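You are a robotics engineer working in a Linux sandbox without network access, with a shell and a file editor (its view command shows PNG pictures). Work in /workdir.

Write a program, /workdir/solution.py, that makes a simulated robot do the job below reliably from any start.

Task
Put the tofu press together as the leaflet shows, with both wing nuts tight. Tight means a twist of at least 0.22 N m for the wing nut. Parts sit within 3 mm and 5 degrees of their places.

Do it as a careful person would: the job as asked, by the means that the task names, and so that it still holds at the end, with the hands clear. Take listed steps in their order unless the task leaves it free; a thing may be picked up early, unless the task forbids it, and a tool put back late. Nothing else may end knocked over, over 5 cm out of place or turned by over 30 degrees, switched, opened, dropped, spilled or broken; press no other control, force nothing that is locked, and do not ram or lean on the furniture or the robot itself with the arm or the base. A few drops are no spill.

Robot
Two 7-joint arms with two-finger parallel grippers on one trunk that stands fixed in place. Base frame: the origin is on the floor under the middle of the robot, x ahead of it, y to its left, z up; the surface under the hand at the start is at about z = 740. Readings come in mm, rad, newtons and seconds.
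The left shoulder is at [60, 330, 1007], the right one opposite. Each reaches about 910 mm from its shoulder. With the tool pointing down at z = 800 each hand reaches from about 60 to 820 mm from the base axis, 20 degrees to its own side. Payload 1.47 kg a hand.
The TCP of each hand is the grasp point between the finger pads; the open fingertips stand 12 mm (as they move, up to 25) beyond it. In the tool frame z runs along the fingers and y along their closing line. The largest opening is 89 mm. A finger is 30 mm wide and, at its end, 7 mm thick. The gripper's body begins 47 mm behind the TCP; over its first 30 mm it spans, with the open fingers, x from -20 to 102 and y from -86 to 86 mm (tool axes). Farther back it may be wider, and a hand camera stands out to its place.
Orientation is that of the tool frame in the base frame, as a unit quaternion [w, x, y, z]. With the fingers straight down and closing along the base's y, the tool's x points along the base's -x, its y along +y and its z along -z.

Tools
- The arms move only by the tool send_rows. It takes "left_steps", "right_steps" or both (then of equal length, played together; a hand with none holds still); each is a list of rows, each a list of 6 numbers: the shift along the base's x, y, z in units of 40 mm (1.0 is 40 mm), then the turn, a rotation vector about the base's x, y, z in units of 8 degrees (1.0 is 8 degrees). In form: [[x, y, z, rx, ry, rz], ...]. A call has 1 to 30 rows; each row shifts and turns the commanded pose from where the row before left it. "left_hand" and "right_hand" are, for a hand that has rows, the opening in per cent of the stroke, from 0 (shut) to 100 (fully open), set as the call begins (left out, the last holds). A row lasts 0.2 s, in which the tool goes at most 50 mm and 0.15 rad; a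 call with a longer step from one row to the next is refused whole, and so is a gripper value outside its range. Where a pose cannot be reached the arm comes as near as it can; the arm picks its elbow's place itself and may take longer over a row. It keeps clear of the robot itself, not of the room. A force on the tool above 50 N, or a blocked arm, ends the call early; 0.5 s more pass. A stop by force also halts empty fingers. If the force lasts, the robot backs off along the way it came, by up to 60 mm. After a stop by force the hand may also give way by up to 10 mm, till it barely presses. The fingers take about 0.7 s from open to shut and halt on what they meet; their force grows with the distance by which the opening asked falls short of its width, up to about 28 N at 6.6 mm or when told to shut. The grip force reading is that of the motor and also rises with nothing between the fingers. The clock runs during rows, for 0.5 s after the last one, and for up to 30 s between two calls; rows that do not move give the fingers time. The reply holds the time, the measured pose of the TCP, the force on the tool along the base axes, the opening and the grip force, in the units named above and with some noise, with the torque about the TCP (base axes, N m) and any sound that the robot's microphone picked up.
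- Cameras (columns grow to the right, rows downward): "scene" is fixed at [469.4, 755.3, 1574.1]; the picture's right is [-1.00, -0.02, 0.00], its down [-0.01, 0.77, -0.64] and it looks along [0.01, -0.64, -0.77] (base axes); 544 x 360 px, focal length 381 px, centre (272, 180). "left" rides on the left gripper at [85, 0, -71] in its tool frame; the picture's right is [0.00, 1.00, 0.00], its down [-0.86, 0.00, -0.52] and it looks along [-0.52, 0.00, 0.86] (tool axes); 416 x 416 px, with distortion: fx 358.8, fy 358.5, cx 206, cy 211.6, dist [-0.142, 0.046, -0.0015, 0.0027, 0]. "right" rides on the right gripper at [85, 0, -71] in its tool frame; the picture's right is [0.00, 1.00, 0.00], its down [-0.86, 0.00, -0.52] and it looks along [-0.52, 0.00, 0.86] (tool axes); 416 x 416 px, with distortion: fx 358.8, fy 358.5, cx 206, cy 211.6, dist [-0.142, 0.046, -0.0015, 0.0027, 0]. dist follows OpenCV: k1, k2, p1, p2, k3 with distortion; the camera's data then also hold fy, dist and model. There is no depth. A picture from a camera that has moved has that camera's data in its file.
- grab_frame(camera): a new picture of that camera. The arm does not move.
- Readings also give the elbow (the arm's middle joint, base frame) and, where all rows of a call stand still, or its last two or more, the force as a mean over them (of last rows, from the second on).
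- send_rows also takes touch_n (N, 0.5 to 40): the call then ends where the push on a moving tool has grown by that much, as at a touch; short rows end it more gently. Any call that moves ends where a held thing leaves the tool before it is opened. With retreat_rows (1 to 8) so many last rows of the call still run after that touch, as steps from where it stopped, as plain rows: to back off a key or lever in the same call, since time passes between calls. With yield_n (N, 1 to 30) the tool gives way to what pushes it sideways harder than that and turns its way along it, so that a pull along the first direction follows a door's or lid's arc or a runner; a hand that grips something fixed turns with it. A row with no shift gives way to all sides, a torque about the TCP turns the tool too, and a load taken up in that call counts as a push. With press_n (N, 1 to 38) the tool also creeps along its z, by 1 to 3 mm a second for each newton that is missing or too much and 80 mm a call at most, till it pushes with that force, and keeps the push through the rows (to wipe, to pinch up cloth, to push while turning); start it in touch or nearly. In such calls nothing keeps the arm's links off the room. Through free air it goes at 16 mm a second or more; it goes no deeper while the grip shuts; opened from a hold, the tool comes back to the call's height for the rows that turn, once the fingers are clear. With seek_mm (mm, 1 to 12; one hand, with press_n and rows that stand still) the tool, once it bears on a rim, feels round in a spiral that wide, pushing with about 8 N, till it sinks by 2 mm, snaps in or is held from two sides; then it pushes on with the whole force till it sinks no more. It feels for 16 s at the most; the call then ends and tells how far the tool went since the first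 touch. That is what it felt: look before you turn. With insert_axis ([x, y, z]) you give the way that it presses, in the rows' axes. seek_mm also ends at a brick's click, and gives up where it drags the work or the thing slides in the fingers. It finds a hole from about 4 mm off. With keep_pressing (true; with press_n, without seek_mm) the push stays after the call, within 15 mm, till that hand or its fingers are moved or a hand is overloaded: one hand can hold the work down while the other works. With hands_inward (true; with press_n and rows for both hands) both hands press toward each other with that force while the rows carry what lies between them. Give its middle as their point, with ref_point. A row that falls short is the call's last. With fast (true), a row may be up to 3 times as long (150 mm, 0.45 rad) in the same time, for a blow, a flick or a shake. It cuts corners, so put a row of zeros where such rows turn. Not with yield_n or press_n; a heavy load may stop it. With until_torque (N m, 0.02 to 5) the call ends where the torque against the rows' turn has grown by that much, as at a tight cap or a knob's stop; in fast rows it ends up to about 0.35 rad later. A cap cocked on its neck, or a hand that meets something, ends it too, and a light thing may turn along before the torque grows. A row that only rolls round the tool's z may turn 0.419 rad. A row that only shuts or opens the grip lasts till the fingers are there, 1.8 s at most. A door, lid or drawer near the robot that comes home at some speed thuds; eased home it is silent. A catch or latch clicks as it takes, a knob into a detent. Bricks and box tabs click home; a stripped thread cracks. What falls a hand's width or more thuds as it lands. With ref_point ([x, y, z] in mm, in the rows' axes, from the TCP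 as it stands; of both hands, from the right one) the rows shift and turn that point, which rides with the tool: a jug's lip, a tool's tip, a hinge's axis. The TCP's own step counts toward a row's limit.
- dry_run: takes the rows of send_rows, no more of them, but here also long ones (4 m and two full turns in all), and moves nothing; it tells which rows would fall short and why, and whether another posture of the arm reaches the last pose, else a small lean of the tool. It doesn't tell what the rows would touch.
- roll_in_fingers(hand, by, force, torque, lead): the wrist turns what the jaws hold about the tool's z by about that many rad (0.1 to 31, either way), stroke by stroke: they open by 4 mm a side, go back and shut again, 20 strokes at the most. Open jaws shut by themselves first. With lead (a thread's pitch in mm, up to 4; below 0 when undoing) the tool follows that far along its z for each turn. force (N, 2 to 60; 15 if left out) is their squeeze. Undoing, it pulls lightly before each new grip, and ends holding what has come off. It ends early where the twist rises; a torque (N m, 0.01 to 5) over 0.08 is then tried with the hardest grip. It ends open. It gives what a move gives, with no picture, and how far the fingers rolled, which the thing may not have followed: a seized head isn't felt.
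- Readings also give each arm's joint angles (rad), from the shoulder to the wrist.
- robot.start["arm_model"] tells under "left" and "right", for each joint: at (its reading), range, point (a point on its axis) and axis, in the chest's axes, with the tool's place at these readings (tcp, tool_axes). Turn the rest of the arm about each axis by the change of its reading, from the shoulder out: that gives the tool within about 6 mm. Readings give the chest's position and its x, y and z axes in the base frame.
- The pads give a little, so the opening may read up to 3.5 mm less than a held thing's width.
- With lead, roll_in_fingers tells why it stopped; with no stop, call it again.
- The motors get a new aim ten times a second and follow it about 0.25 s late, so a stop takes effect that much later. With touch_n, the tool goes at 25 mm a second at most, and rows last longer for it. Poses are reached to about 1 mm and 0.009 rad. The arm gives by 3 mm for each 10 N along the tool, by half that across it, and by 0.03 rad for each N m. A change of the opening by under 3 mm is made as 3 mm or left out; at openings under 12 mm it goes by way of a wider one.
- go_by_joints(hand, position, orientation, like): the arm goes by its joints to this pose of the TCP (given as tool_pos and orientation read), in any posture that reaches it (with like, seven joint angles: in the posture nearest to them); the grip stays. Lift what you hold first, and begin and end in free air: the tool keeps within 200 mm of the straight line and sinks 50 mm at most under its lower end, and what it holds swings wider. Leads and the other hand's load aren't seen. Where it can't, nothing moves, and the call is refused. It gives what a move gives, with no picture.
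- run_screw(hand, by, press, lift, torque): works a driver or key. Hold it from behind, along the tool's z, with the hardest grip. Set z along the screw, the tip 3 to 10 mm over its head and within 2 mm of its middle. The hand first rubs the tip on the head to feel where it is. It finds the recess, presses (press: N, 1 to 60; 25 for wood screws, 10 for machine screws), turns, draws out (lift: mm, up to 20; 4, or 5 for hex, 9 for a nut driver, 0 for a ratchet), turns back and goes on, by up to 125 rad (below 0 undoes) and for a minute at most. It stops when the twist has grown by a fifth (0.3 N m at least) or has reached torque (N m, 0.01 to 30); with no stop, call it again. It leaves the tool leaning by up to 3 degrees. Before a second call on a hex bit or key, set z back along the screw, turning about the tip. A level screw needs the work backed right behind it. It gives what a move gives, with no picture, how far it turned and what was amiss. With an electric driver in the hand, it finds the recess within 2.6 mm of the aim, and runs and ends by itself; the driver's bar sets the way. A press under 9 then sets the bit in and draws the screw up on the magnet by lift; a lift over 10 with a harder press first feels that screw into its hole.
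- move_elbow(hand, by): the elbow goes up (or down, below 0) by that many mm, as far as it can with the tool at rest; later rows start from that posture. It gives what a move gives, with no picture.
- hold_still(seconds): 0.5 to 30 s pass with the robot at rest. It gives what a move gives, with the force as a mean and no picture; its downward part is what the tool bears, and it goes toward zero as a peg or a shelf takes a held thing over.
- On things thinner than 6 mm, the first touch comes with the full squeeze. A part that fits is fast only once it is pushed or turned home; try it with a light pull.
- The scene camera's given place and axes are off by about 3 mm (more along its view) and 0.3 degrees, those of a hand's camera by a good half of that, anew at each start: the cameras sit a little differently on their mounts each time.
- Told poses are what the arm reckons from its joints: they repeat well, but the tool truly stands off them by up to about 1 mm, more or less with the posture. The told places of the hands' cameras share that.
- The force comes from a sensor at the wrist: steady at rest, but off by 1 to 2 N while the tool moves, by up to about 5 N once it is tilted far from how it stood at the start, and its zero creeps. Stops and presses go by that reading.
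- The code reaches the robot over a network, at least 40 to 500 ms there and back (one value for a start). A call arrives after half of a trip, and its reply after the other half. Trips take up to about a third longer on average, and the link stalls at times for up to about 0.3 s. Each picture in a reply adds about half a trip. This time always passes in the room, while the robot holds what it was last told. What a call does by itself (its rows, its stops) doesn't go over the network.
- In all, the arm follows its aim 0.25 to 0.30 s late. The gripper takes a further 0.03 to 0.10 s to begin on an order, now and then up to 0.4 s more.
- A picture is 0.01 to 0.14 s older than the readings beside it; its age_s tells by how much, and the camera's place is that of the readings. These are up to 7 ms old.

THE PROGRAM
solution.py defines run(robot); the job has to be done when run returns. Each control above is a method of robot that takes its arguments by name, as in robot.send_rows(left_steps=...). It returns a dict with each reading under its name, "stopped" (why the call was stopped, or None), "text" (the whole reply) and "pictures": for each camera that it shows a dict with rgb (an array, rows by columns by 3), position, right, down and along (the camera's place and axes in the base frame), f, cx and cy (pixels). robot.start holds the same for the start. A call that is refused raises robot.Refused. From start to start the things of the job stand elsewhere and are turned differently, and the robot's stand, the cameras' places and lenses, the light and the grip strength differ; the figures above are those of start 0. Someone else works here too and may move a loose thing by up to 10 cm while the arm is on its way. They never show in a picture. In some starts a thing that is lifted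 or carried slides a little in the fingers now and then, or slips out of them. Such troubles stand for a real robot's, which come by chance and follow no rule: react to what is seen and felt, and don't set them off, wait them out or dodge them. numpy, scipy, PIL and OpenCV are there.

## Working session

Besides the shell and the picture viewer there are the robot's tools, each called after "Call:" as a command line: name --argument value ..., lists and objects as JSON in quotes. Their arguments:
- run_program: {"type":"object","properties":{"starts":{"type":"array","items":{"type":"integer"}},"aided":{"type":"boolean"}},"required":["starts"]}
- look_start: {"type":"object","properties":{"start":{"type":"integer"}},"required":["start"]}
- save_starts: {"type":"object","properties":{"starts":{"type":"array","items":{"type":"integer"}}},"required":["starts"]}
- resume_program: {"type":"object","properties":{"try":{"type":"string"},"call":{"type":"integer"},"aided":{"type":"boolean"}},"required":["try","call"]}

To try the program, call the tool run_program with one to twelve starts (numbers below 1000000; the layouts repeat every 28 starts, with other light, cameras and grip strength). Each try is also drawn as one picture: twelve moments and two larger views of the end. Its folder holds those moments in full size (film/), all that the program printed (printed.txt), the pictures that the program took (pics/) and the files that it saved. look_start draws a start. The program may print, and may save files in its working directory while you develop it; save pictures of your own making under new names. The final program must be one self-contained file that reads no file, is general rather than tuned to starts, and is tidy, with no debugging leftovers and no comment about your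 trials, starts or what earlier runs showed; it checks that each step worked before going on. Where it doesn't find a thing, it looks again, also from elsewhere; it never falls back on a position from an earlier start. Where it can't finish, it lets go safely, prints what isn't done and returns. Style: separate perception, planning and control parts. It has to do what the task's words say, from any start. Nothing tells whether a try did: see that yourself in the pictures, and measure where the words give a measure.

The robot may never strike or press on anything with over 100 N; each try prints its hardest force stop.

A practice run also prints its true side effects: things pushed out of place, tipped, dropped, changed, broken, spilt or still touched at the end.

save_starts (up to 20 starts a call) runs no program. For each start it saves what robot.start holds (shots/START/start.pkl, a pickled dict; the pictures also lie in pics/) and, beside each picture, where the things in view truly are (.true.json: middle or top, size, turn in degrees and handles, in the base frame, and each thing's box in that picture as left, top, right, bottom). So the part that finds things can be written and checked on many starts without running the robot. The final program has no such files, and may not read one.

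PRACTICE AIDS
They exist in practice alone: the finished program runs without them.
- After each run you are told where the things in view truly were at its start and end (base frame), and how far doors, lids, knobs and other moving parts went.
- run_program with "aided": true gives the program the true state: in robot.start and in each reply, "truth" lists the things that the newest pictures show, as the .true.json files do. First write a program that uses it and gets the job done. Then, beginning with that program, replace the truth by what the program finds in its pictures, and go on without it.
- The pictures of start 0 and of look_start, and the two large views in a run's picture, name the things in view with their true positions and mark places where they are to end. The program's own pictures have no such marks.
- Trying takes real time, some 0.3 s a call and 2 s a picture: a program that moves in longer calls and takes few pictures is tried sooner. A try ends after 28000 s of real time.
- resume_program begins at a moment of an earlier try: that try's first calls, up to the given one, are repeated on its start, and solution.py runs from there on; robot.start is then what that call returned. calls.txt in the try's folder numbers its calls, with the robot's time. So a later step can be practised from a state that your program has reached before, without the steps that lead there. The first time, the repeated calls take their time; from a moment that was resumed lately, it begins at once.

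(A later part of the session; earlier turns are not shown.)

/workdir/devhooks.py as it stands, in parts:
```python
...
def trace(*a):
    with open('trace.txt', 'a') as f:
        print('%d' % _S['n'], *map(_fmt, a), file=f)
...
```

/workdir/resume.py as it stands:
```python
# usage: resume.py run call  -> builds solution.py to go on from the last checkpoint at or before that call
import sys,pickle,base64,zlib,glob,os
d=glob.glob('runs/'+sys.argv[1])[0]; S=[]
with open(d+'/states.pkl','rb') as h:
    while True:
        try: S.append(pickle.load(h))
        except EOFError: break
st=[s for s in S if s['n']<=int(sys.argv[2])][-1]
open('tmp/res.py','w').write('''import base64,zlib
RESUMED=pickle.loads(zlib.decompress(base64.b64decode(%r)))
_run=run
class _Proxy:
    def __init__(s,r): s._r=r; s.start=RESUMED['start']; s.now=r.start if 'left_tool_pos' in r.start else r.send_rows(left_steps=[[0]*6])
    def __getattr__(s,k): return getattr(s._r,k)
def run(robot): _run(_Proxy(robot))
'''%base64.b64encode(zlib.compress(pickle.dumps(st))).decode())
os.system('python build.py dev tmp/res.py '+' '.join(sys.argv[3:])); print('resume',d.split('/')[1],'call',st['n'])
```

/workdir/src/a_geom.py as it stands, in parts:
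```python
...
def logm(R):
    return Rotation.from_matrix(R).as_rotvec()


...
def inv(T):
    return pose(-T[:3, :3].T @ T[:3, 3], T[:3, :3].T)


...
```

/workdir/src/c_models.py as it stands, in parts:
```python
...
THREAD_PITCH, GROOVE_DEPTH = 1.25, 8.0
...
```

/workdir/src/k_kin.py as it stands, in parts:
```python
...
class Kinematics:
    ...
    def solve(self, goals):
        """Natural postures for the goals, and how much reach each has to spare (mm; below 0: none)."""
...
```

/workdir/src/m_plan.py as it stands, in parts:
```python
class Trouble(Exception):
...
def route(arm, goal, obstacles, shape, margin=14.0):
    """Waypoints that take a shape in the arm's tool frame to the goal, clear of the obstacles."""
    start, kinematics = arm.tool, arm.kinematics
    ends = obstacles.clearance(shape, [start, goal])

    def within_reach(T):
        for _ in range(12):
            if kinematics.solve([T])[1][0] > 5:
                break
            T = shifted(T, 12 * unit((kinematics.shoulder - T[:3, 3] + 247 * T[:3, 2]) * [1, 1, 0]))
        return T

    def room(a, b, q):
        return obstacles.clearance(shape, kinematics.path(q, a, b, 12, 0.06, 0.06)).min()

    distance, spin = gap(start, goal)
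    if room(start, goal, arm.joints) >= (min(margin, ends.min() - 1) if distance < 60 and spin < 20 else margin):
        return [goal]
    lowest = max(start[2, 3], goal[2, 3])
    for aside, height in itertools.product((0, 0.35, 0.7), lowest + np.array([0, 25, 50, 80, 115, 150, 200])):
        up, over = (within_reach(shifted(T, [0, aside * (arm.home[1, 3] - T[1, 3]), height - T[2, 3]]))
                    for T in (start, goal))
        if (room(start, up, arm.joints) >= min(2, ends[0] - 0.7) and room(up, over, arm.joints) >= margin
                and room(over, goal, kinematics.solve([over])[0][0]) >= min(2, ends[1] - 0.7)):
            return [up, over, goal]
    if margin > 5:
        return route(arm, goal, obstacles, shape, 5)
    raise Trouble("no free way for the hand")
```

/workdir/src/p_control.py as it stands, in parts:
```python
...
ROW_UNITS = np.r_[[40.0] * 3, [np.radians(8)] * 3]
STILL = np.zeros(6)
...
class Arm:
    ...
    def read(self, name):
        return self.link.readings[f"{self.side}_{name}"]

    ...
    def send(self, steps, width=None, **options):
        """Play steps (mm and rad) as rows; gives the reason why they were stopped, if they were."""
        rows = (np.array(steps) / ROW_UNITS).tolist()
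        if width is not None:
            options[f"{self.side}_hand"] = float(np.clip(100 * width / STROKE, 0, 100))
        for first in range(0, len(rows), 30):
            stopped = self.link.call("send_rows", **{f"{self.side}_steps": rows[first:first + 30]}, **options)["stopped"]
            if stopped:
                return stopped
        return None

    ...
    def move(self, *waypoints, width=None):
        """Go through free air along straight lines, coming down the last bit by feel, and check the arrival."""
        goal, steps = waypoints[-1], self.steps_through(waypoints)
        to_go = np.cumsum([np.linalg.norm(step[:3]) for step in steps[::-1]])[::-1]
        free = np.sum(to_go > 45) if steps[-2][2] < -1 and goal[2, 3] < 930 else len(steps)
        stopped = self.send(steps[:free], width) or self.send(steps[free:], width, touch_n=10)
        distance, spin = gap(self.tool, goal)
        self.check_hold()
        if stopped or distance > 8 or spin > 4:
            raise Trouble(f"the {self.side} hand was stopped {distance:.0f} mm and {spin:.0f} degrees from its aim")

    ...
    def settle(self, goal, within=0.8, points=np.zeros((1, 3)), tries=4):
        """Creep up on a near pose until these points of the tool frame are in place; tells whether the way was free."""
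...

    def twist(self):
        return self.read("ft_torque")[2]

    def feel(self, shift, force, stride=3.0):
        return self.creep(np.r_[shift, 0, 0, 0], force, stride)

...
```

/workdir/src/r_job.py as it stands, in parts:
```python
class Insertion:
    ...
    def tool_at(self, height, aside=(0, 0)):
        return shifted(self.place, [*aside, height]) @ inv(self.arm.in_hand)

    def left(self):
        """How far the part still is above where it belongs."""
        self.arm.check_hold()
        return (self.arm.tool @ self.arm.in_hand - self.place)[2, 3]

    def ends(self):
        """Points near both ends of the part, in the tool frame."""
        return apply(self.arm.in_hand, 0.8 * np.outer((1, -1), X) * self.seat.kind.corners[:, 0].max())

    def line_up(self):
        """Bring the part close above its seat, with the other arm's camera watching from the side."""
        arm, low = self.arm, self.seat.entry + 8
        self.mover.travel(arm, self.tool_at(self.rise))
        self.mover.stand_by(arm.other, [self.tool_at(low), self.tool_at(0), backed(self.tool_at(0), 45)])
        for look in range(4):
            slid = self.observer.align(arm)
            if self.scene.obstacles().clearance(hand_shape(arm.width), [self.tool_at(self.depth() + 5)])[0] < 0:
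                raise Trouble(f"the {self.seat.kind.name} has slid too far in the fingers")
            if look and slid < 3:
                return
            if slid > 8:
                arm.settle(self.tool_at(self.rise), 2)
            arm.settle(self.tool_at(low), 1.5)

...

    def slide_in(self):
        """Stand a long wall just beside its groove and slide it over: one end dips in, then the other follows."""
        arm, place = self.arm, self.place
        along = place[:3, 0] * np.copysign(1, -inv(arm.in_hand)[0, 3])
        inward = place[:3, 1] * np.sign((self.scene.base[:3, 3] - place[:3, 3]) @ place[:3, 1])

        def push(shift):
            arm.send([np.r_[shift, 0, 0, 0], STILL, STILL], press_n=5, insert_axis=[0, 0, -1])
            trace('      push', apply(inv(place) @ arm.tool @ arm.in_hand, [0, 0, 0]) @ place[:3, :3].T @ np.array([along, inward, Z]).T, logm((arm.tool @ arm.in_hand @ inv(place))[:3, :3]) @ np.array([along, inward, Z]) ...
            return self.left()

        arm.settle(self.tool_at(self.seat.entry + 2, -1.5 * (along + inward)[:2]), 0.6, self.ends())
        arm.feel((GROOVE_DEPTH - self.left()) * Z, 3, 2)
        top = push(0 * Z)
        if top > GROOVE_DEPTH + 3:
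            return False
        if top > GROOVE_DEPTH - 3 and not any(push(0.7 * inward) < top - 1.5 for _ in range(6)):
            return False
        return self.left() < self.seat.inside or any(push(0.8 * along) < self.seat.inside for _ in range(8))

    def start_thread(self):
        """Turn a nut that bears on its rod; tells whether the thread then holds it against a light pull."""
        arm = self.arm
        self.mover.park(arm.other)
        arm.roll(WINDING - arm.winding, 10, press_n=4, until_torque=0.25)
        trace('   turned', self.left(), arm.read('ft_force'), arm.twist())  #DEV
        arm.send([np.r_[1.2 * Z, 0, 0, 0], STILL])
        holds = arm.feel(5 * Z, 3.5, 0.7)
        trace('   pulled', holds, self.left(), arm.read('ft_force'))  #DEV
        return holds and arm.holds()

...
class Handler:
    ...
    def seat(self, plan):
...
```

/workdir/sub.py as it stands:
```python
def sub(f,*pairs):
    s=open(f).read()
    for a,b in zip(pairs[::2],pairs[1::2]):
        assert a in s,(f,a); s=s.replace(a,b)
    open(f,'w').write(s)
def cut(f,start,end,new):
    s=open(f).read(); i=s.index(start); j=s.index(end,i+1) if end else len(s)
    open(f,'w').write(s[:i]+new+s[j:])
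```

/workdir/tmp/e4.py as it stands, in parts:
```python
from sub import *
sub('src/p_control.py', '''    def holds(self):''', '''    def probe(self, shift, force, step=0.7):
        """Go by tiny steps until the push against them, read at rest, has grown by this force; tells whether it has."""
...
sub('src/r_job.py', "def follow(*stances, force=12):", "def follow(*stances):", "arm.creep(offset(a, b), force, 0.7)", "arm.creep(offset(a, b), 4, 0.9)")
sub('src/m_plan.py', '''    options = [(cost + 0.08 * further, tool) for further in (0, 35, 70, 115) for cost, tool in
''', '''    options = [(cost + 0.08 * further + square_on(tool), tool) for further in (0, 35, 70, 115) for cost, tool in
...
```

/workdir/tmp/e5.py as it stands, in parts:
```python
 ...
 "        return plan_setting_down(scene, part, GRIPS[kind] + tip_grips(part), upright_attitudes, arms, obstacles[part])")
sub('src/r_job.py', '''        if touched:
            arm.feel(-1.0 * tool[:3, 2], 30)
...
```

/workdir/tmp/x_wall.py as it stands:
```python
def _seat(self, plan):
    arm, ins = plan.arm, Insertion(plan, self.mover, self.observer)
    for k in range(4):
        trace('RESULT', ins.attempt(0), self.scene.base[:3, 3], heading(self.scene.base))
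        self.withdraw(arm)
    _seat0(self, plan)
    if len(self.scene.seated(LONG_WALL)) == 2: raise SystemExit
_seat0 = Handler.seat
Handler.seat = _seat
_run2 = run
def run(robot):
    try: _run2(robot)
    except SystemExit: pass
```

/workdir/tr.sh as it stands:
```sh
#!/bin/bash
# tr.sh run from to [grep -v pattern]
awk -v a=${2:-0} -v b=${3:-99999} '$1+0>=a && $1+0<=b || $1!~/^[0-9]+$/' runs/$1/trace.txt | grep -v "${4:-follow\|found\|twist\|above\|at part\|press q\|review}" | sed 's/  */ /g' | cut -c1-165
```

```bash
cd /workdir && python - <<'E'
from sub import *
sub('src/p_control.py','free = np.sum(to_go > 45) if','free = np.sum(to_go[1:] > 25) if')
sub('src/m_plan.py','''        if (room(start, up, arm.joints) >= min(2, ends[0] - 0.7) and room(up, over, arm.joints) >= margin
                and room(over, goal, kinematics.solve([over])[0][0]) >= min(2, ends[1] - 0.7)):''','''        leaving, arriving = np.minimum(margin if aside else 2, ends - 0.7)
        if (room(start, up, arm.joints) >= leaving and room(up, over, arm.joints) >= margin
                and room(over, goal, kinematics.solve([over])[0][0]) >= arriving):''')
E
python resume.py 017_start18 57 tmp/x_wall.py
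```

```text
2604 lines
resume 017_start18 call 57
```

Call:
resume_program --try "017_start18" --call 57

```text
start 18: the program ran to its end; ended at 230 s after 31 calls; force stops 0; side effects: none; picture: runs/018_start18/film.png
truly, at the start (base frame, mm): drain plate middle [505.0, 245.0, 765.0], turned -90.0 degrees; long wall middle [595.0, 245.0, 788.0], turned -90.0 degrees; long wall middle [675.0, 245.0, 788.0], turned -90.0 degrees; short wall middle [525.0, -295.0, 780.0], turned -90.0 degrees; short wall middle [600.0, -295.0, 780.0], turned -90.0 degrees; short wall middle [675.0, -295.0, 780.0], turned -90.0 degrees; pressing lid middle [506.0, -413.0, 791.0], turned 93.0 degrees; pressing lid middle [692.0, -459.0, 791.0], turned -107.0 degrees; press bar middle [675.0, -50.0, 763.0], turned -90.0 degrees; nylon washer middle [428.0, -209.0, 758.0], turned -52.0 degrees; nylon washer middle [435.0, -65.0, 758.0], turned 19.0 degrees; wing nut middle [400.0, -299.0, 762.0], turned 64.0 degrees; wing nut middle [455.0, -350.0, 765.0], turned -90.0 degrees; press base middle [550.0, -50.0, 823.0], turned -90.0 degrees; tofu press board middle [550.0, -50.0, 753.0], turned -90.0 degrees
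truly, at the end (base frame, mm): drain plate middle [551.0, -50.0, 780.0], turned -90.0 degrees; long wall middle [595.0, 245.0, 788.0], turned -90.0 degrees; long wall middle [675.0, 245.0, 788.0], turned -90.0 degrees; short wall middle [525.0, -295.0, 780.0], turned -90.0 degrees; short wall middle [600.0, -295.0, 780.0], turned -90.0 degrees; short wall middle [675.0, -295.0, 780.0], turned -90.0 degrees; pressing lid middle [506.0, -413.0, 791.0], turned 93.0 degrees; pressing lid middle [692.0, -459.0, 791.0], turned -107.0 degrees; press bar middle [675.0, -50.0, 763.0], turned -90.0 degrees; nylon washer middle [428.0, -209.0, 758.0], turned -52.0 degrees; nylon washer middle [435.0, -65.0, 758.0], turned 19.0 degrees; wing nut middle [401.0, -297.0, 762.0], turned 64.0 degrees; wing nut middle [455.0, -350.0, 765.0], turned -90.0 degrees
Trying again: operands could not be broadcast together with shapes (0,) (6,) .
Trying again: operands could not be broadcast together with shapes (0,) (6,) .
Trying again: operands could not be broadcast together with shapes (0,) (6,) .
Trying again: operands could not be broadcast together with shapes (0,) (6,) .
Trying again: operands could not be broadcast together with shapes (0,) (6,) .
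Trying again: operands could not be broadcast together with shapes (0,) (6,) .
Trying again: operands could not be broadcast together with shapes (0,) (6,) .
Trying again: operands could not be broadcast together with shapes (0,) (6,) .
Trying again: operands could not be broadcast together with shapes (0,) (6,) .
Trying again: operands could not be broadcast together with shapes (0,) (6,) .
Giving up: a step failed again and again.
Not done: a long wall is not in place; a long wall is not in place; a short wall is not in place; a short wall is not in place; a short wall is not in place; a pressing lid is not in place; a pressing lid is not in place; a press bar is not in place; a nylon washer is not in place; a nylon washer is not in place; a wing nut is not in place; a wing nut is not in place; the wing nuts are not tight.
```

```bash
cd /workdir && python - <<'E'
from sub import *
sub('src/p_control.py','rows = (np.array(steps) / ROW_UNITS).tolist()','rows = [(step / ROW_UNITS).tolist() for step in steps]')
E
python resume.py 017_start18 57 tmp/x_wall.py
```

```text
2604 lines
resume 017_start18 call 57
```

Call:
resume_program --try "017_start18" --call 57

```text
start 18: the program ran to its end; ended at 1039 s after 488 calls; force stops 0; side effects: none; picture: runs/019_start18/film.png
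truly, at the start (base frame, mm): drain plate middle [505.0, 245.0, 765.0], turned -90.0 degrees; long wall middle [595.0, 245.0, 788.0], turned -90.0 degrees; long wall middle [675.0, 245.0, 788.0], turned -90.0 degrees; short wall middle [525.0, -295.0, 780.0], turned -90.0 degrees; short wall middle [600.0, -295.0, 780.0], turned -90.0 degrees; short wall middle [675.0, -295.0, 780.0], turned -90.0 degrees; pressing lid middle [506.0, -413.0, 791.0], turned 93.0 degrees; pressing lid middle [692.0, -459.0, 791.0], turned -107.0 degrees; press bar middle [675.0, -50.0, 763.0], turned -90.0 degrees; nylon washer middle [428.0, -209.0, 758.0], turned -52.0 degrees; nylon washer middle [435.0, -65.0, 758.0], turned 19.0 degrees; wing nut middle [400.0, -299.0, 762.0], turned 64.0 degrees; wing nut middle [455.0, -350.0, 765.0], turned -90.0 degrees; press base middle [550.0, -50.0, 823.0], turned -90.0 degrees; tofu press board middle [550.0, -50.0, 753.0], turned -90.0 degrees
truly, at the end (base frame, mm): drain plate middle [548.0, -51.0, 780.0], turned -89.0 degrees; long wall middle [513.0, -51.0, 802.0], turned 90.0 degrees; long wall middle [583.0, -51.0, 802.0], turned 90.0 degrees; press bar middle [675.0, -50.0, 763.0], turned -90.0 degrees; nylon washer middle [435.0, -65.0, 758.0], turned 19.0 degrees; press base middle [548.0, -51.0, 823.0], turned -90.0 degrees; tofu press board middle [550.0, -50.0, 753.0], turned -90.0 degrees; tofu press leaflet middle [868.0, -362.0, 873.0], turned -96.0 degrees
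Trying again: the long wall does not go in.
```

```bash
cd /workdir; ./tr.sh 019_start18 0 1100 "found\|above\|at part\|press q\|review\|confirm\|twist\|held q 0.[89]" | cut -c1-120; cat > t_time.py <<'E'
import sys,glob,collections
import numpy as np
for run in sys.argv[1:]:
    A=collections.defaultdict(lambda:np.zeros(5))
    for l in open(f'runs/{run}/times.txt'):
        p=l.split(); A[p[1]]+=np.r_[1,list(map(float,p[2:]))]
    for k,v in A.items(): print(run,k,'n %d own %.0f cpu %.0f call %.0f sim %.0f'%tuple(v))
E
python t_time.py 019_start18
```

```text
57 long wall SEAT left cost 2.2 [596.3 243.9 787.9] tilt 0.30 lean 0.30 0.18 w 10 skew 0 firm True to [515.3 -50.3 801.8
66 gripped 10.0 10 (-0.70 -0.30 0.70)
75 held q 0.72 345 [0.2 -0.5 4.0 -0.1 0.0 0.0] 2
78 held q 0.78 385 [0.4 -0.4 -0.2 0.2 0.1 0.0] 2
83 push [-1.3 -1.4 8.3] [-0.0 0.1 0.3] [-0.7 -0.9 4.2] [-0.8 -0.0 0.0]
84 push [-1.1 -0.7 8.5] [-0.1 0.2 0.3] [-0.2 -1.4 4.1] [-1.6 0.8 -0.1]
85 push [-1.1 -0.7 8.5] [-0.1 0.2 0.3] [-0.1 -1.6 4.3] [-1.1 0.8 -0.1]
86 push [-1.1 -0.2 8.5] [-0.2 0.2 0.3] [-0.1 -1.2 4.0] [-1.5 0.9 0.0]
87 push [-0.8 0.2 7.2] [-0.0 0.6 0.3] [1.8 -1.1 3.0] [-0.9 2.5 -0.1]
88 push [-0.9 0.7 5.9] [-0.2 0.4 0.1] [1.8 -1.9 3.3] [-1.8 2.5 0.1]
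89 push [-0.3 0.8 4.4] [-0.1 0.5 0.1] [0.7 -2.1 3.1] [-1.2 2.4 -0.2]
90 push [-0.3 0.8 4.4] [-0.3 0.5 0.1] [-0.3 -2.4 4.6] [-1.6 2.5 -0.2]
91 push [-0.3 1.0 4.4] [-0.3 0.5 0.1] [-2.2 -3.6 5.6] [-2.1 2.1 -0.4]
92 push [-0.3 1.0 4.4] [-0.5 0.6 0.1] [-3.6 -4.3 4.9] [-2.5 1.6 -0.5]
93 push [1.1 0.9 4.1] [-0.3 0.4 0.1] [-1.8 -2.6 3.9] [-1.8 1.5 -0.4]
94 push [2.3 0.9 3.4] [-0.4 -0.0 0.1] [-2.6 -3.2 3.8] [-2.3 -1.1 -0.2]
95 push [2.3 1.0 3.3] [-0.4 -0.0 0.1] [-4.3 -3.5 4.6] [-2.4 -0.9 -0.4]
96 push [2.3 1.0 3.3] [-0.4 -0.0 0.1] [-4.5 -3.6 4.6] [-2.1 -1.1 -0.5]
96 RESULT False [550.5 -50.2 775.8] 89.8
106 held q 0.78 330 [-0.9 -0.1 0.2 0.1 -1.9 0.0] 2
112 push [-1.1 -1.4 8.2] [-0.1 -0.2 0.0] [-0.7 -1.0 4.4] [-0.4 0.9 0.1]
113 push [-1.1 -1.4 8.2] [-0.1 -0.2 0.0] [-0.7 -1.0 4.5] [-0.5 0.7 0.1]
114 push [-0.8 -0.4 8.2] [-0.2 -0.1 -0.1] [-0.8 -1.5 4.4] [-0.8 1.1 -0.1]
115 push [-0.8 -0.3 8.2] [-0.4 -0.1 -0.1] [-0.6 -1.9 4.5] [-1.3 1.2 0.1]
116 push [-0.8 -0.2 8.2] [-0.4 -0.1 -0.1] [-0.4 -2.1 4.6] [-0.8 1.1 0.1]
117 push [-0.9 0.7 6.8] [-0.2 0.2 0.0] [0.9 -1.7 3.1] [-0.5 2.9 -0.1]
118 push [-0.6 0.9 5.9] [-0.4 0.1 -0.1] [1.5 -2.6 3.7] [-1.0 3.1 -0.1]
119 push [-0.0 0.8 4.7] [-0.3 0.1 -0.1] [0.8 -1.9 2.9] [-0.9 2.5 -0.3]
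120 push [0.1 0.9 4.3] [-0.4 0.3 -0.1] [-1.2 -3.5 4.2] [-1.5 2.7 -0.5]
121 push [0.1 1.0 4.3] [-0.4 0.3 -0.1] [-1.1 -3.4 4.3] [-1.7 2.8 -0.4]
122 push [0.2 1.1 4.3] [-0.6 0.1 -0.1] [-3.2 -4.7 5.0] [-2.6 2.5 -0.6]
123 push [2.5 1.2 3.3] [-0.4 -0.3 0.0] [-2.2 -3.2 2.9] [-1.9 -1.0 -0.2]
124 push [2.4 1.1 3.3] [-0.5 -0.3 0.0] [-4.2 -4.1 4.8] [-1.7 -0.8 -0.4]
125 push [2.5 1.3 3.3] [-0.8 -0.2 0.0] [-6.0 -4.9 5.4] [-3.0 -0.7 -0.6]
126 push [2.5 1.3 3.3] [-0.8 -0.2 0.0] [-5.6 -4.9 4.0] [-2.5 -1.0 -0.6]
126 RESULT False [550.7 -50.3 776.0] 89.9
136 held q 0.79 333 [-0.8 -0.1 0.1 -0.1 -2.2 -0.1] 2
142 push [-1.1 -0.7 7.9] [0.3 0.0 0.0] [0.3 -0.9 4.3] [-0.0 1.3 0.1]
143 push [-1.0 0.4 6.1] [0.3 0.4 0.0] [1.6 -0.4 2.6] [0.5 2.5 0.1]
144 push [-0.8 0.1 4.2] [0.4 0.5 -0.1] [1.2 0.0 2.7] [0.8 1.9 -0.2]
145 push [-0.6 0.3 3.9] [0.2 0.5 0.0] [-0.8 -1.8 4.9] [0.2 2.4 -0.2]
146 push [-0.6 0.3 3.9] [0.4 0.5 0.0] [-1.0 -0.5 3.5] [0.5 2.1 -0.3]
147 push [0.4 0.5 3.8] [0.2 0.3 0.0] [-1.3 -0.8 3.6] [0.3 1.3 -0.2]
148 push [1.7 0.2 2.4] [0.3 -0.0 0.3] [-0.6 0.4 0.8] [0.9 -0.8 0.8]
149 push [1.7 0.5 2.2] [0.3 -0.1 0.0] [-4.4 -0.5 3.6] [0.2 -1.5 -0.3]
149 RESULT True [550.8 -50.5 776.1] 89.9
162 held q 0.79 385 [0.2 0.2 -0.0 0.2 0.1 0.1] 2
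165 push [-1.2 -1.3 8.3] [-0.2 -0.2 0.1] [-1.5 -2.0 5.5] [-0.3 1.7 0.1]
166 push [-1.1 -1.3 8.3] [-0.2 -0.2 0.1] [-0.9 -1.2 3.7] [-0.5 1.4 -0.1]
167 push [-1.0 -0.7 8.0] [-0.2 -0.1 0.1] [-1.3 -2.5 5.6] [-0.9 1.4 0.2]
168 push [-0.9 -0.4 8.0] [-0.2 -0.1 0.1] [-0.9 -2.0 4.2] [-0.9 0.9 0.1]
169 push [-0.5 0.1 7.9] [-0.2 -0.1 0.1] [-0.3 -1.5 3.8] [-0.5 1.3 0.3]
170 push [-1.6 0.7 5.1] [-0.3 0.0 0.1] [1.4 -1.6 1.7] [-1.0 1.8 -0.2]
171 push [-1.0 1.0 4.3] [-0.4 0.1 0.1] [-0.1 -3.5 3.4] [-1.8 2.7 -0.3]
172 push [-0.9 0.9 4.2] [-0.4 0.1 0.1] [-1.1 -2.7 3.4] [-1.6 2.3 -0.5]
173 push [-0.9 1.0 4.2] [-0.6 0.1 0.0] [-3.4 -4.0 4.2] [-2.5 1.9 -0.7]
174 push [-0.9 1.0 4.2] [-0.6 0.1 0.0] [-3.1 -4.4 4.0] [-1.9 1.8 -0.6]
175 push [1.7 0.8 3.0] [-0.5 -0.5 0.1] [-1.7 -3.4 3.0] [-1.4 -1.3 -0.3]
176 push [1.8 1.2 2.6] [-0.6 -0.4 0.1] [-3.9 -4.5 4.3] [-2.1 -1.3 -0.3]
177 push [1.9 1.2 2.6] [-0.6 -0.4 0.1] [-3.9 -4.5 4.5] [-2.1 -1.3 -0.3]
178 push [1.8 1.3 2.5] [-0.6 -0.2 0.1] [-5.8 -4.6 4.4] [-2.3 -0.9 -0.6]
178 RESULT False [550.8 -50.7 776.0] 89.9
195 push [-0.8 -1.7 8.3] [-0.1 -0.1 0.2] [-1.7 -2.0 5.7] [-1.2 0.5 -0.1]
196 push [-0.8 -1.6 8.3] [-0.1 -0.1 0.2] [-1.1 -1.6 3.8] [-0.7 0.4 0.1]
197 push [-0.9 -0.4 4.9] [-0.1 -0.2 0.1] [1.5 0.2 -0.5] [0.5 0.0 0.2]
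198 push [-0.3 0.0 0.4] [-0.1 -0.1 0.2] [-0.8 0.2 2.0] [0.5 -0.1 0.2]
202 seated? q 0.80 452 [0.5 0.4 -0.0 0.1 -0.0 -0.0]
202 long wall SEAT left cost 3.5 [676.5 243.8 788.0] tilt 0.26 lean 0.26 0.09 w 10 skew 0 firm True to [586.4 -51.2 801.
209 gripped 10.0 10 (-1.2 0.10 0.60)
220 held q 0.78 304 [0.2 -0.1 0.1 0.2 0.1 0.1] 2
223 push [-1.7 -1.6 8.4] [0.0 -0.0 0.2] [-0.1 0.3 3.9] [0.0 -0.8 0.2]
224 push [-1.8 -1.5 8.4] [0.1 -0.1 0.2] [-0.7 -0.3 5.1] [0.4 -0.9 -0.3]
225 push [-1.8 -1.5 8.4] [0.1 -0.1 0.2] [-0.2 -0.9 3.5] [0.6 -0.6 -0.2]
226 push [-2.0 -0.5 8.3] [0.3 0.0 0.2] [-0.9 -0.0 5.2] [0.2 -1.1 -0.1]
227 push [-1.7 0.4 8.3] [0.4 0.0 0.2] [-0.8 -0.3 4.8] [0.7 -0.3 0.2]
228 push [-1.9 1.5 8.3] [0.4 0.0 0.2] [-1.3 0.1 5.0] [0.4 0.2 0.0]
229 push [-1.9 1.6 8.3] [0.4 0.0 0.2] [-0.7 -0.6 3.5] [0.4 0.1 0.1]
229 RESULT False [551.0 -51.1 775.7] 90.1
240 held q 0.78 304 [-0.4 0.1 0.0 0.2 0.0 0.1] 2
246 push [-1.4 -1.7 8.3] [0.2 -0.1 0.1] [-0.2 1.3 5.1] [0.0 -0.4 0.0]
247 push [-1.4 -1.6 8.3] [0.2 -0.1 0.1] [-0.1 -0.0 4.6] [0.3 -0.4 -0.2]
248 push [-1.4 -1.5 8.3] [0.2 -0.1 0.1] [0.4 -0.1 4.5] [0.5 -1.0 -0.1]
249 push [-1.4 -1.4 8.3] [0.4 -0.2 0.1] [-0.1 -1.0 4.2] [1.0 -0.5 -0.3]
250 push [-1.0 -0.8 8.2] [0.4 -0.2 0.2] [0.3 -1.2 3.8] [1.3 -0.9 0.0]
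251 push [-1.4 0.4 8.1] [0.4 -0.2 0.2] [0.3 -1.1 3.9] [1.1 -0.2 0.0]
252 push [-1.4 0.4 8.1] [0.4 -0.2 0.2] [-0.7 -0.7 5.6] [0.6 -0.2 -0.3]
252 RESULT False [550.9 -50.8 776.0] 90.2
263 held q 0.78 305 [0.2 0.0 -0.8 0.1 -0.1 0.1] 2
266 push [-1.2 -1.7 8.4] [-0.1 -0.1 0.1] [-1.1 1.2 4.4] [-0.9 -0.9 -0.1]
267 push [-1.2 -1.8 8.4] [-0.1 -0.1 0.1] [-0.9 1.4 4.5] [-0.5 -1.2 0.0]
268 push [-1.2 -1.7 8.4] [-0.1 -0.1 0.1] [-1.7 0.6 4.0] [-0.4 -0.3 -0.2]
269 push [-1.1 -1.3 8.4] [0.3 -0.1 0.1] [-0.1 -1.3 4.0] [0.8 -1.5 -0.2]
270 push [-1.1 -1.3 8.4] [0.3 -0.1 0.1] [-0.2 -1.3 4.0] [0.7 -1.4 -0.1]
271 push [-1.0 -0.8 8.6] [0.3 0.0 0.1] [-0.8 -0.9 5.5] [0.6 -1.1 0.0]
272 push [-1.1 0.4 8.8] [0.3 0.0 0.1] [-0.6 -1.2 4.7] [0.4 -2.4 -0.2]
272 RESULT False [550.4 -51.0 776.1] 90.2
283 held q 0.78 305 [0.0 0.2 0.2 0.1 0.1 0.0] 2
288 push [-1.2 -1.3 8.1] [0.2 -0.0 -0.1] [-1.3 1.8 4.3] [-0.7 -0.7 -0.2]
289 push [-1.2 -1.3 8.1] [0.4 -0.0 -0.1] [0.3 0.5 3.9] [-0.2 -0.3 0.0]
290 push [-1.2 -1.2 8.1] [0.6 -0.0 -0.0] [0.0 -0.7 4.8] [0.2 -0.8 -0.1]
291 push [-1.2 -1.2 8.1] [0.6 0.1 -0.0] [0.1 -0.9 4.7] [0.5 -0.4 -0.2]
292 push [-0.9 -0.3 8.1] [0.6 0.1 -0.0] [0.2 -1.6 3.6] [0.9 -0.6 -0.1]
293 push [-1.4 0.6 6.8] [0.8 -0.1 -0.1] [1.1 -2.7 1.7] [1.6 -1.4 -0.7]
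294 push [-0.9 0.6 5.7] [0.9 -0.2 -0.1] [1.5 -3.0 3.2] [2.0 -2.1 -0.8]
295 push [-0.9 0.4 4.8] [0.9 -0.2 -0.1] [1.4 -3.1 3.2] [2.1 -2.0 -0.8]
296 push [-0.4 0.3 3.8] [0.7 -0.2 -0.1] [0.2 -2.5 3.6] [1.3 -1.9 -0.8]
297 push [-0.4 0.3 3.8] [0.6 -0.3 -0.1] [-1.0 -1.6 5.1] [0.6 -1.8 -0.9]
298 push [-0.4 0.2 3.8] [0.7 -0.2 -0.0] [-2.3 -1.7 4.2] [1.1 -1.6 -1.3]
299 push [-0.4 0.2 3.8] [0.7 -0.2 -0.0] [-2.2 -1.9 4.3] [0.8 -1.3 -1.3]
300 push [0.6 0.4 3.9] [0.6 -0.2 -0.0] [-2.4 -1.7 4.4] [0.2 -1.0 -1.1]
301 push [1.8 0.3 2.9] [0.6 0.1 -0.0] [-2.5 -1.4 3.1] [0.6 0.6 -1.2]
302 push [1.4 0.1 2.0] [0.5 0.1 -0.0] [-4.6 -0.5 4.3] [-0.0 0.9 -1.3]
302 RESULT True [550.1 -51.0 775.9] 90.3
313 held q 0.77 302 [-0.2 -0.0 -0.2 -0.1 0.1 0.1] 2
317 push [-1.8 -1.4 8.7] [-0.5 0.1 -0.1] [-1.2 1.5 4.8] [-0.8 -1.5 -0.1]
318 push [-1.8 -1.4 8.7] [-0.5 0.1 -0.1] [-1.0 1.6 4.7] [-0.6 -1.7 -0.1]
319 push [-1.8 -1.5 8.7] [-0.2 0.1 0.0] [-1.1 0.7 4.7] [0.1 -1.8 -0.3]
320 push [-1.8 -1.1 8.7] [0.0 0.1 0.0] [0.2 -1.2 3.7] [1.0 -1.7 -0.4]
321 push [-1.9 -1.1 8.5] [0.1 0.2 -0.1] [0.3 -1.5 3.4] [1.4 -1.6 -0.5]
322 push [-1.9 -1.1 8.5] [0.1 0.2 0.0] [0.1 -1.3 4.8] [0.9 -2.3 -0.5]
323 push [-1.7 -0.2 8.5] [0.1 0.2 0.0] [-0.1 -1.3 4.7] [0.8 -1.2 -0.3]
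334 held q 0.79 304 [0.2 -0.0 -0.4 -0.0 0.0 0.0] 2
337 push [-1.5 -1.5 8.9] [-0.1 0.3 0.1] [-0.5 0.7 5.1] [-1.3 -2.1 -0.3]
338 push [-1.5 -1.4 8.9] [0.0 0.2 0.1] [-0.5 -0.3 4.5] [-0.3 -2.2 -0.3]
339 push [-1.5 -1.4 8.9] [0.0 0.2 0.1] [-0.3 -0.2 4.4] [-0.1 -2.2 -0.3]
340 push [-1.2 -0.5 8.7] [0.2 0.3 -0.0] [1.2 -1.9 3.7] [0.4 -2.0 -0.4]
341 push [-1.2 -0.5 8.7] [0.2 0.5 -0.0] [0.5 -1.8 3.8] [0.3 -1.0 -0.4]
342 push [-1.3 0.2 8.7] [0.2 0.5 -0.0] [-0.8 -1.5 5.4] [0.0 -1.3 -0.6]
343 push [-1.4 1.5 7.5] [0.2 0.1 -0.0] [1.4 -2.2 3.0] [0.4 -2.9 -0.5]
354 held q 0.77 317 [-0.1 0.0 -0.4 0.0 -0.1 -0.0] 2
357 push [-1.2 -1.9 8.5] [0.2 0.2 0.2] [-0.6 1.6 5.1] [-0.7 -2.2 0.0]
358 push [-1.3 -1.8 8.4] [0.3 0.1 0.2] [-0.6 0.2 3.1] [0.5 -1.2 -0.2]
359 push [-1.3 -1.8 8.4] [0.4 0.2 0.2] [-0.9 0.3 4.7] [-0.1 -1.8 -0.3]
360 push [-1.3 -1.2 8.4] [0.6 0.1 0.1] [0.5 -1.4 3.2] [0.7 -1.3 -0.4]
361 push [-1.3 -1.1 8.4] [0.5 0.2 0.2] [0.5 -1.5 4.5] [1.1 -2.0 -0.4]
362 push [-1.3 -1.1 8.4] [0.5 0.2 0.2] [0.7 -1.9 4.4] [0.4 -2.2 -0.5]
363 push [-1.2 -0.1 8.6] [0.6 0.3 0.2] [0.3 -2.0 4.5] [1.1 -1.5 -0.4]
374 held q 0.79 316 [-0.1 0.1 0.0 0.1 0.1 0.0] 2
380 push [-1.0 -2.3 8.5] [0.1 0.1 0.3] [-1.4 1.7 5.7] [-1.4 -0.6 -0.3]
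381 push [-1.0 -2.1 8.4] [0.2 0.1 0.3] [0.1 -0.3 3.6] [0.3 -0.3 -0.3]
382 push [-1.1 -2.0 8.4] [0.3 0.0 0.3] [0.6 -0.7 3.5] [0.8 -0.9 -0.2]
383 push [-1.0 -1.9 8.4] [0.4 0.1 0.3] [0.1 -1.2 4.5] [0.9 -1.1 -0.4]
384 push [-1.0 -1.3 8.3] [0.6 0.1 0.3] [0.2 -1.5 4.1] [1.2 -0.8 0.0]
385 push [-1.0 -1.3 8.3] [0.6 0.1 0.3] [0.2 -1.5 4.0] [0.9 -0.8 0.0]
386 push [-1.0 0.3 8.1] [0.6 0.1 0.3] [1.2 -1.9 4.0] [1.2 -1.0 -0.5]
388 TROUBLE the long wall does not go in
404 guess long wall [554.0 247.0 788.0] q 0.89 p 0.93 n 916
404 long wall SEAT left cost 7.8 [554.4 246.8 788.0] tilt 0.12 lean 0.12 0.16 w 10 skew 0 firm True to [583.8 -51.4 802.
410 gripped 10.0 10 (0.10 -0.50 0.50)
417 held q 0.32 325 [-1.9 -0.0 1.1 0.2 -0.3 0.0] 2
417 slid q 0.80 382 [-1.7 -0.7 10.2 0.1 -0.1 0.2]
421 held q 0.79 331 [-0.4 -0.2 -0.1 0.1 0.1 -0.0] 2
424 push [-1.8 -2.0 8.0] [0.2 -0.1 0.1] [-0.7 1.8 5.0] [-0.8 -1.6 0.0]
425 push [-1.8 -2.0 7.9] [0.4 -0.1 0.1] [-1.0 0.8 4.4] [-0.5 -1.4 -0.2]
426 push [-1.8 -2.1 7.9] [0.4 -0.1 0.1] [-1.0 0.7 4.3] [-0.5 -1.3 -0.4]
427 push [-1.6 -1.6 8.0] [0.7 -0.1 0.1] [0.6 -1.3 2.9] [0.7 -1.8 -0.4]
428 push [-1.5 -1.4 8.1] [0.8 -0.1 0.1] [0.0 -1.4 4.2] [0.7 -1.7 -0.4]
429 push [-1.6 -0.9 8.0] [0.8 -0.1 0.1] [-0.1 -1.7 4.1] [1.0 -1.9 -0.3]
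430 push [-1.6 -0.8 8.0] [0.8 -0.1 0.1] [-0.1 -1.6 4.1] [1.0 -1.6 -0.3]
430 RESULT False [549.0 -51.3 776.1] 90.4
445 push [-0.8 -1.8 8.2] [-0.2 -0.0 -0.1] [-0.9 1.4 4.7] [-1.3 -1.3 -0.1]
446 push [-0.8 -1.8 8.2] [0.0 -0.0 -0.1] [-1.1 0.5 4.6] [-0.9 -1.5 -0.2]
447 push [-0.7 -1.6 8.3] [0.2 0.1 -0.1] [0.3 -0.6 3.8] [0.0 -1.1 -0.2]
448 push [-0.8 -1.1 8.5] [0.3 0.2 -0.1] [0.3 -1.8 3.9] [0.9 -0.9 -0.2]
449 push [-0.8 -0.8 8.5] [0.3 0.2 -0.1] [0.1 -1.7 5.4] [0.2 -1.4 -0.2]
450 push [-1.1 -0.6 8.2] [0.3 0.2 -0.1] [0.6 -2.0 3.7] [0.7 -1.5 -0.2]
451 push [-1.1 0.5 8.7] [0.2 0.1 0.1] [0.2 -1.5 4.1] [0.0 -1.0 0.0]
451 RESULT False [549.2 -51.3 775.9] 90.5
467 push [-1.5 -2.1 8.3] [0.2 -0.1 0.2] [-0.4 0.8 4.2] [-0.7 -0.7 -0.1]
468 push [-1.5 -2.1 8.3] [0.2 -0.1 0.2] [-0.4 0.7 4.3] [-0.8 -0.3 -0.2]
469 push [-1.6 -1.6 8.2] [0.4 0.0 0.0] [-0.9 -0.1 5.5] [-0.1 -0.3 -0.5]
470 push [-1.6 -0.9 8.1] [0.4 0.0 0.0] [-0.8 -0.2 5.2] [-0.1 -0.2 -0.6]
471 push [-1.8 0.1 8.5] [0.5 0.1 0.2] [0.6 -1.2 2.9] [0.6 0.8 0.3]
472 push [-1.8 0.5 8.5] [0.2 0.2 0.3] [-0.5 -0.2 3.8] [-0.3 1.9 0.0]
473 push [-1.7 0.6 8.5] [0.4 0.2 0.3] [-0.9 -0.1 5.0] [-0.5 0.8 0.1]
473 RESULT False [548.9 -51.2 775.9] 90.5
490 push [-1.2 -2.2 8.6] [-0.0 0.0 0.1] [0.1 0.5 4.6] [-1.1 -0.3 0.0]
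491 push [-1.2 -2.1 8.5] [0.1 0.0 0.1] [0.0 -0.8 4.1] [-0.2 0.2 -0.2]
492 push [-1.2 -2.0 8.5] [0.1 0.0 0.1] [0.3 -0.9 4.3] [0.3 -0.1 -0.2]
493 push [-1.2 -1.5 8.4] [0.3 0.0 0.3] [0.5 -2.0 3.9] [0.9 -0.3 0.0]
494 push [-1.3 -1.0 8.4] [0.3 0.0 0.3] [0.4 -2.0 4.0] [0.7 -0.5 0.1]
495 push [-1.3 -0.2 8.5] [0.3 0.0 0.3] [0.4 -2.0 3.8] [0.7 -0.1 0.1]
496 push [-1.5 0.8 8.5] [0.1 0.0 0.3] [0.0 -1.0 4.8] [-0.3 -1.9 0.2]
496 RESULT False [548.9 -51.1 776.0] 90.5
513 push [-1.2 -2.2 8.0] [0.1 0.1 0.2] [-1.6 0.9 5.0] [-1.8 -0.9 -0.1]
514 push [-1.6 -1.6 7.9] [0.4 0.1 0.2] [0.6 -1.6 3.4] [-0.3 -1.1 -0.4]
515 push [-1.7 -1.6 7.9] [0.5 0.0 0.2] [0.7 -1.7 4.2] [0.3 -1.4 -0.4]
516 push [-1.7 -1.6 7.9] [0.5 0.0 0.2] [0.5 -1.9 4.4] [-0.1 -1.1 -0.3]
517 push [-1.3 -1.1 7.9] [0.6 0.2 0.2] [0.4 -2.1 4.1] [0.3 -1.4 -0.3]
518 push [-1.3 -0.3 8.1] [0.6 0.2 0.2] [0.2 -2.3 3.7] [0.3 -1.0 -0.3]
519 push [-1.5 0.5 8.0] [0.5 0.2 0.2] [-0.3 -1.8 4.1] [-0.2 -0.2 -0.2]
534 push [-1.3 -2.5 7.7] [-0.1 0.0 0.2] [-1.3 1.2 6.0] [-2.2 -1.0 -0.1]
535 push [-1.2 -1.6 7.7] [0.3 0.0 -0.2] [-0.4 0.5 4.8] [-1.8 -1.3 0.5]
536 push [-1.2 -1.2 7.6] [0.4 0.0 -0.3] [0.2 -1.1 3.9] [-0.4 -0.6 0.3]
537 push [-1.2 -1.2 7.5] [0.6 0.0 -0.3] [0.6 -1.4 3.7] [-0.2 -1.1 0.0]
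538 push [-1.2 -1.1 7.5] [0.7 0.0 -0.3] [-0.2 -1.7 4.6] [0.2 -0.8 0.0]
539 push [-1.2 -0.4 7.5] [0.6 0.0 -0.3] [-0.4 -1.3 4.8] [-0.5 -1.7 -0.3]
540 push [-1.2 0.7 4.6] [0.6 0.2 -0.2] [0.8 -3.0 0.8] [1.0 0.0 0.7]
541 push [-1.2 0.9 1.1] [0.5 0.1 -0.2] [0.5 -2.9 0.6] [1.1 -0.2 0.5]
545 seated? q 0.83 341 [0.0 0.0 -0.0 0.0 -0.0 -0.3]
019_start18 send_rows n 402 own 23 cpu 23 call 1331 sim 1038
019_start18 grab_frame n 86 own 0 cpu 0 call 64 sim 0
```

```bash
cd /workdir && python - <<'E'
from sub import *
cut('src/r_job.py','    def slide_in(self):','    def start_thread(self):','''    def slide_in(self):
        """Stand a long wall just beside its groove and slide it over; if one end hangs on, draw it after the other."""
        arm, place = self.arm, self.place
        inward = place[:3, 1] * np.sign((self.scene.base[:3, 3] - place[:3, 3]) @ place[:3, 1])
        arm.settle(self.tool_at(self.seat.entry + 2, -1.2 * inward[:2]), 0.6, self.ends())
        force, torque = arm.wrench()

        def push(shift, press):
            arm.send([np.r_[shift, 0, 0, 0], STILL, STILL], press_n=press, insert_axis=[0, 0, -1])
            trace('      push', *[v @ np.array([place[:3, 0], inward, Z]).T for v in ((arm.tool @ arm.in_hand - place)[:3, 3], logm((arm.tool @ arm.in_hand @ inv(place))[:3, :3]) * 57.3, arm.wrench()[0] - force, 10 * (arm.wrench()[1] - torque))])  #DEV

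        arm.feel((GROOVE_DEPTH - self.left()) * Z, 3, 2)
        push(0 * Z, 7)
        for _ in range(12):
            if abs(self.left() - GROOVE_DEPTH - 1) > 2.4 or (arm.tool @ arm.in_hand - place)[:3, 3] @ inward > 2.5:
                break
            push(0.9 * inward, 7)
        tipping = inward * np.sign((arm.wrench()[1] - torque) @ inward)
        low_end = np.cross(tipping, Z)
        for _ in range(10):
            if not 1.2 < self.left() < GROOVE_DEPTH - 1:
                break
            load, hangs = (arm.wrench()[0] - force) * [1, 1, 0], (arm.wrench()[1] - torque) @ tipping > 0.05
            push(0.4 * (load @ inward + 1) * inward + (1.0 if hangs else 0.4 * load @ low_end) * low_end, 7 if hangs else 11)
        return self.left() < self.seat.inside

''')
sub('src/p_control.py','''    def twist(self):
        return self.read("ft_torque")[2]
''','''    def wrench(self):
        return np.array(self.read("ft_force")), np.array(self.read("ft_torque"))

    def twist(self):
        return self.read("ft_torque")[2]
''')
E
sed -i 's/range(4):/range(2):/' tmp/x_wall.py; python resume.py 017_start18 57 tmp/x_wall.py
```

```text
2613 lines
resume 017_start18 call 57
```

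Call:
resume_program --try "017_start18" --call 57

```text
start 18: the program ran to its end; ended at 536 s after 203 calls; force stops 0; side effects: none; picture: runs/020_start18/film.png
truly, at the start (base frame, mm): drain plate middle [505.0, 245.0, 765.0], turned -90.0 degrees; long wall middle [595.0, 245.0, 788.0], turned -90.0 degrees; long wall middle [675.0, 245.0, 788.0], turned -90.0 degrees; short wall middle [525.0, -295.0, 780.0], turned -90.0 degrees; short wall middle [600.0, -295.0, 780.0], turned -90.0 degrees; short wall middle [675.0, -295.0, 780.0], turned -90.0 degrees; pressing lid middle [506.0, -413.0, 791.0], turned 93.0 degrees; pressing lid middle [692.0, -459.0, 791.0], turned -107.0 degrees; press bar middle [675.0, -50.0, 763.0], turned -90.0 degrees; nylon washer middle [428.0, -209.0, 758.0], turned -52.0 degrees; nylon washer middle [435.0, -65.0, 758.0], turned 19.0 degrees; wing nut middle [400.0, -299.0, 762.0], turned 64.0 degrees; wing nut middle [455.0, -350.0, 765.0], turned -90.0 degrees; press base middle [550.0, -50.0, 823.0], turned -90.0 degrees; tofu press board middle [550.0, -50.0, 753.0], turned -90.0 degrees
truly, at the end (base frame, mm): drain plate middle [547.0, -49.0, 780.0], turned -90.0 degrees; long wall middle [513.0, -48.0, 802.0], turned 90.0 degrees; long wall middle [582.0, -48.0, 802.0], turned 90.0 degrees; short wall middle [525.0, -295.0, 780.0], turned -90.0 degrees; short wall middle [600.0, -295.0, 780.0], turned -90.0 degrees; short wall middle [675.0, -295.0, 780.0], turned -90.0 degrees; pressing lid middle [692.0, -459.0, 791.0], turned -107.0 degrees; press bar middle [675.0, -50.0, 763.0], turned -90.0 degrees; nylon washer middle [435.0, -65.0, 758.0], turned 19.0 degrees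; press base middle [547.0, -49.0, 823.0], turned -90.0 degrees; tofu press board middle [550.0, -50.0, 753.0], turned -90.0 degrees; tofu press leaflet middle [868.0, -362.0, 873.0], turned -96.0 degrees
```

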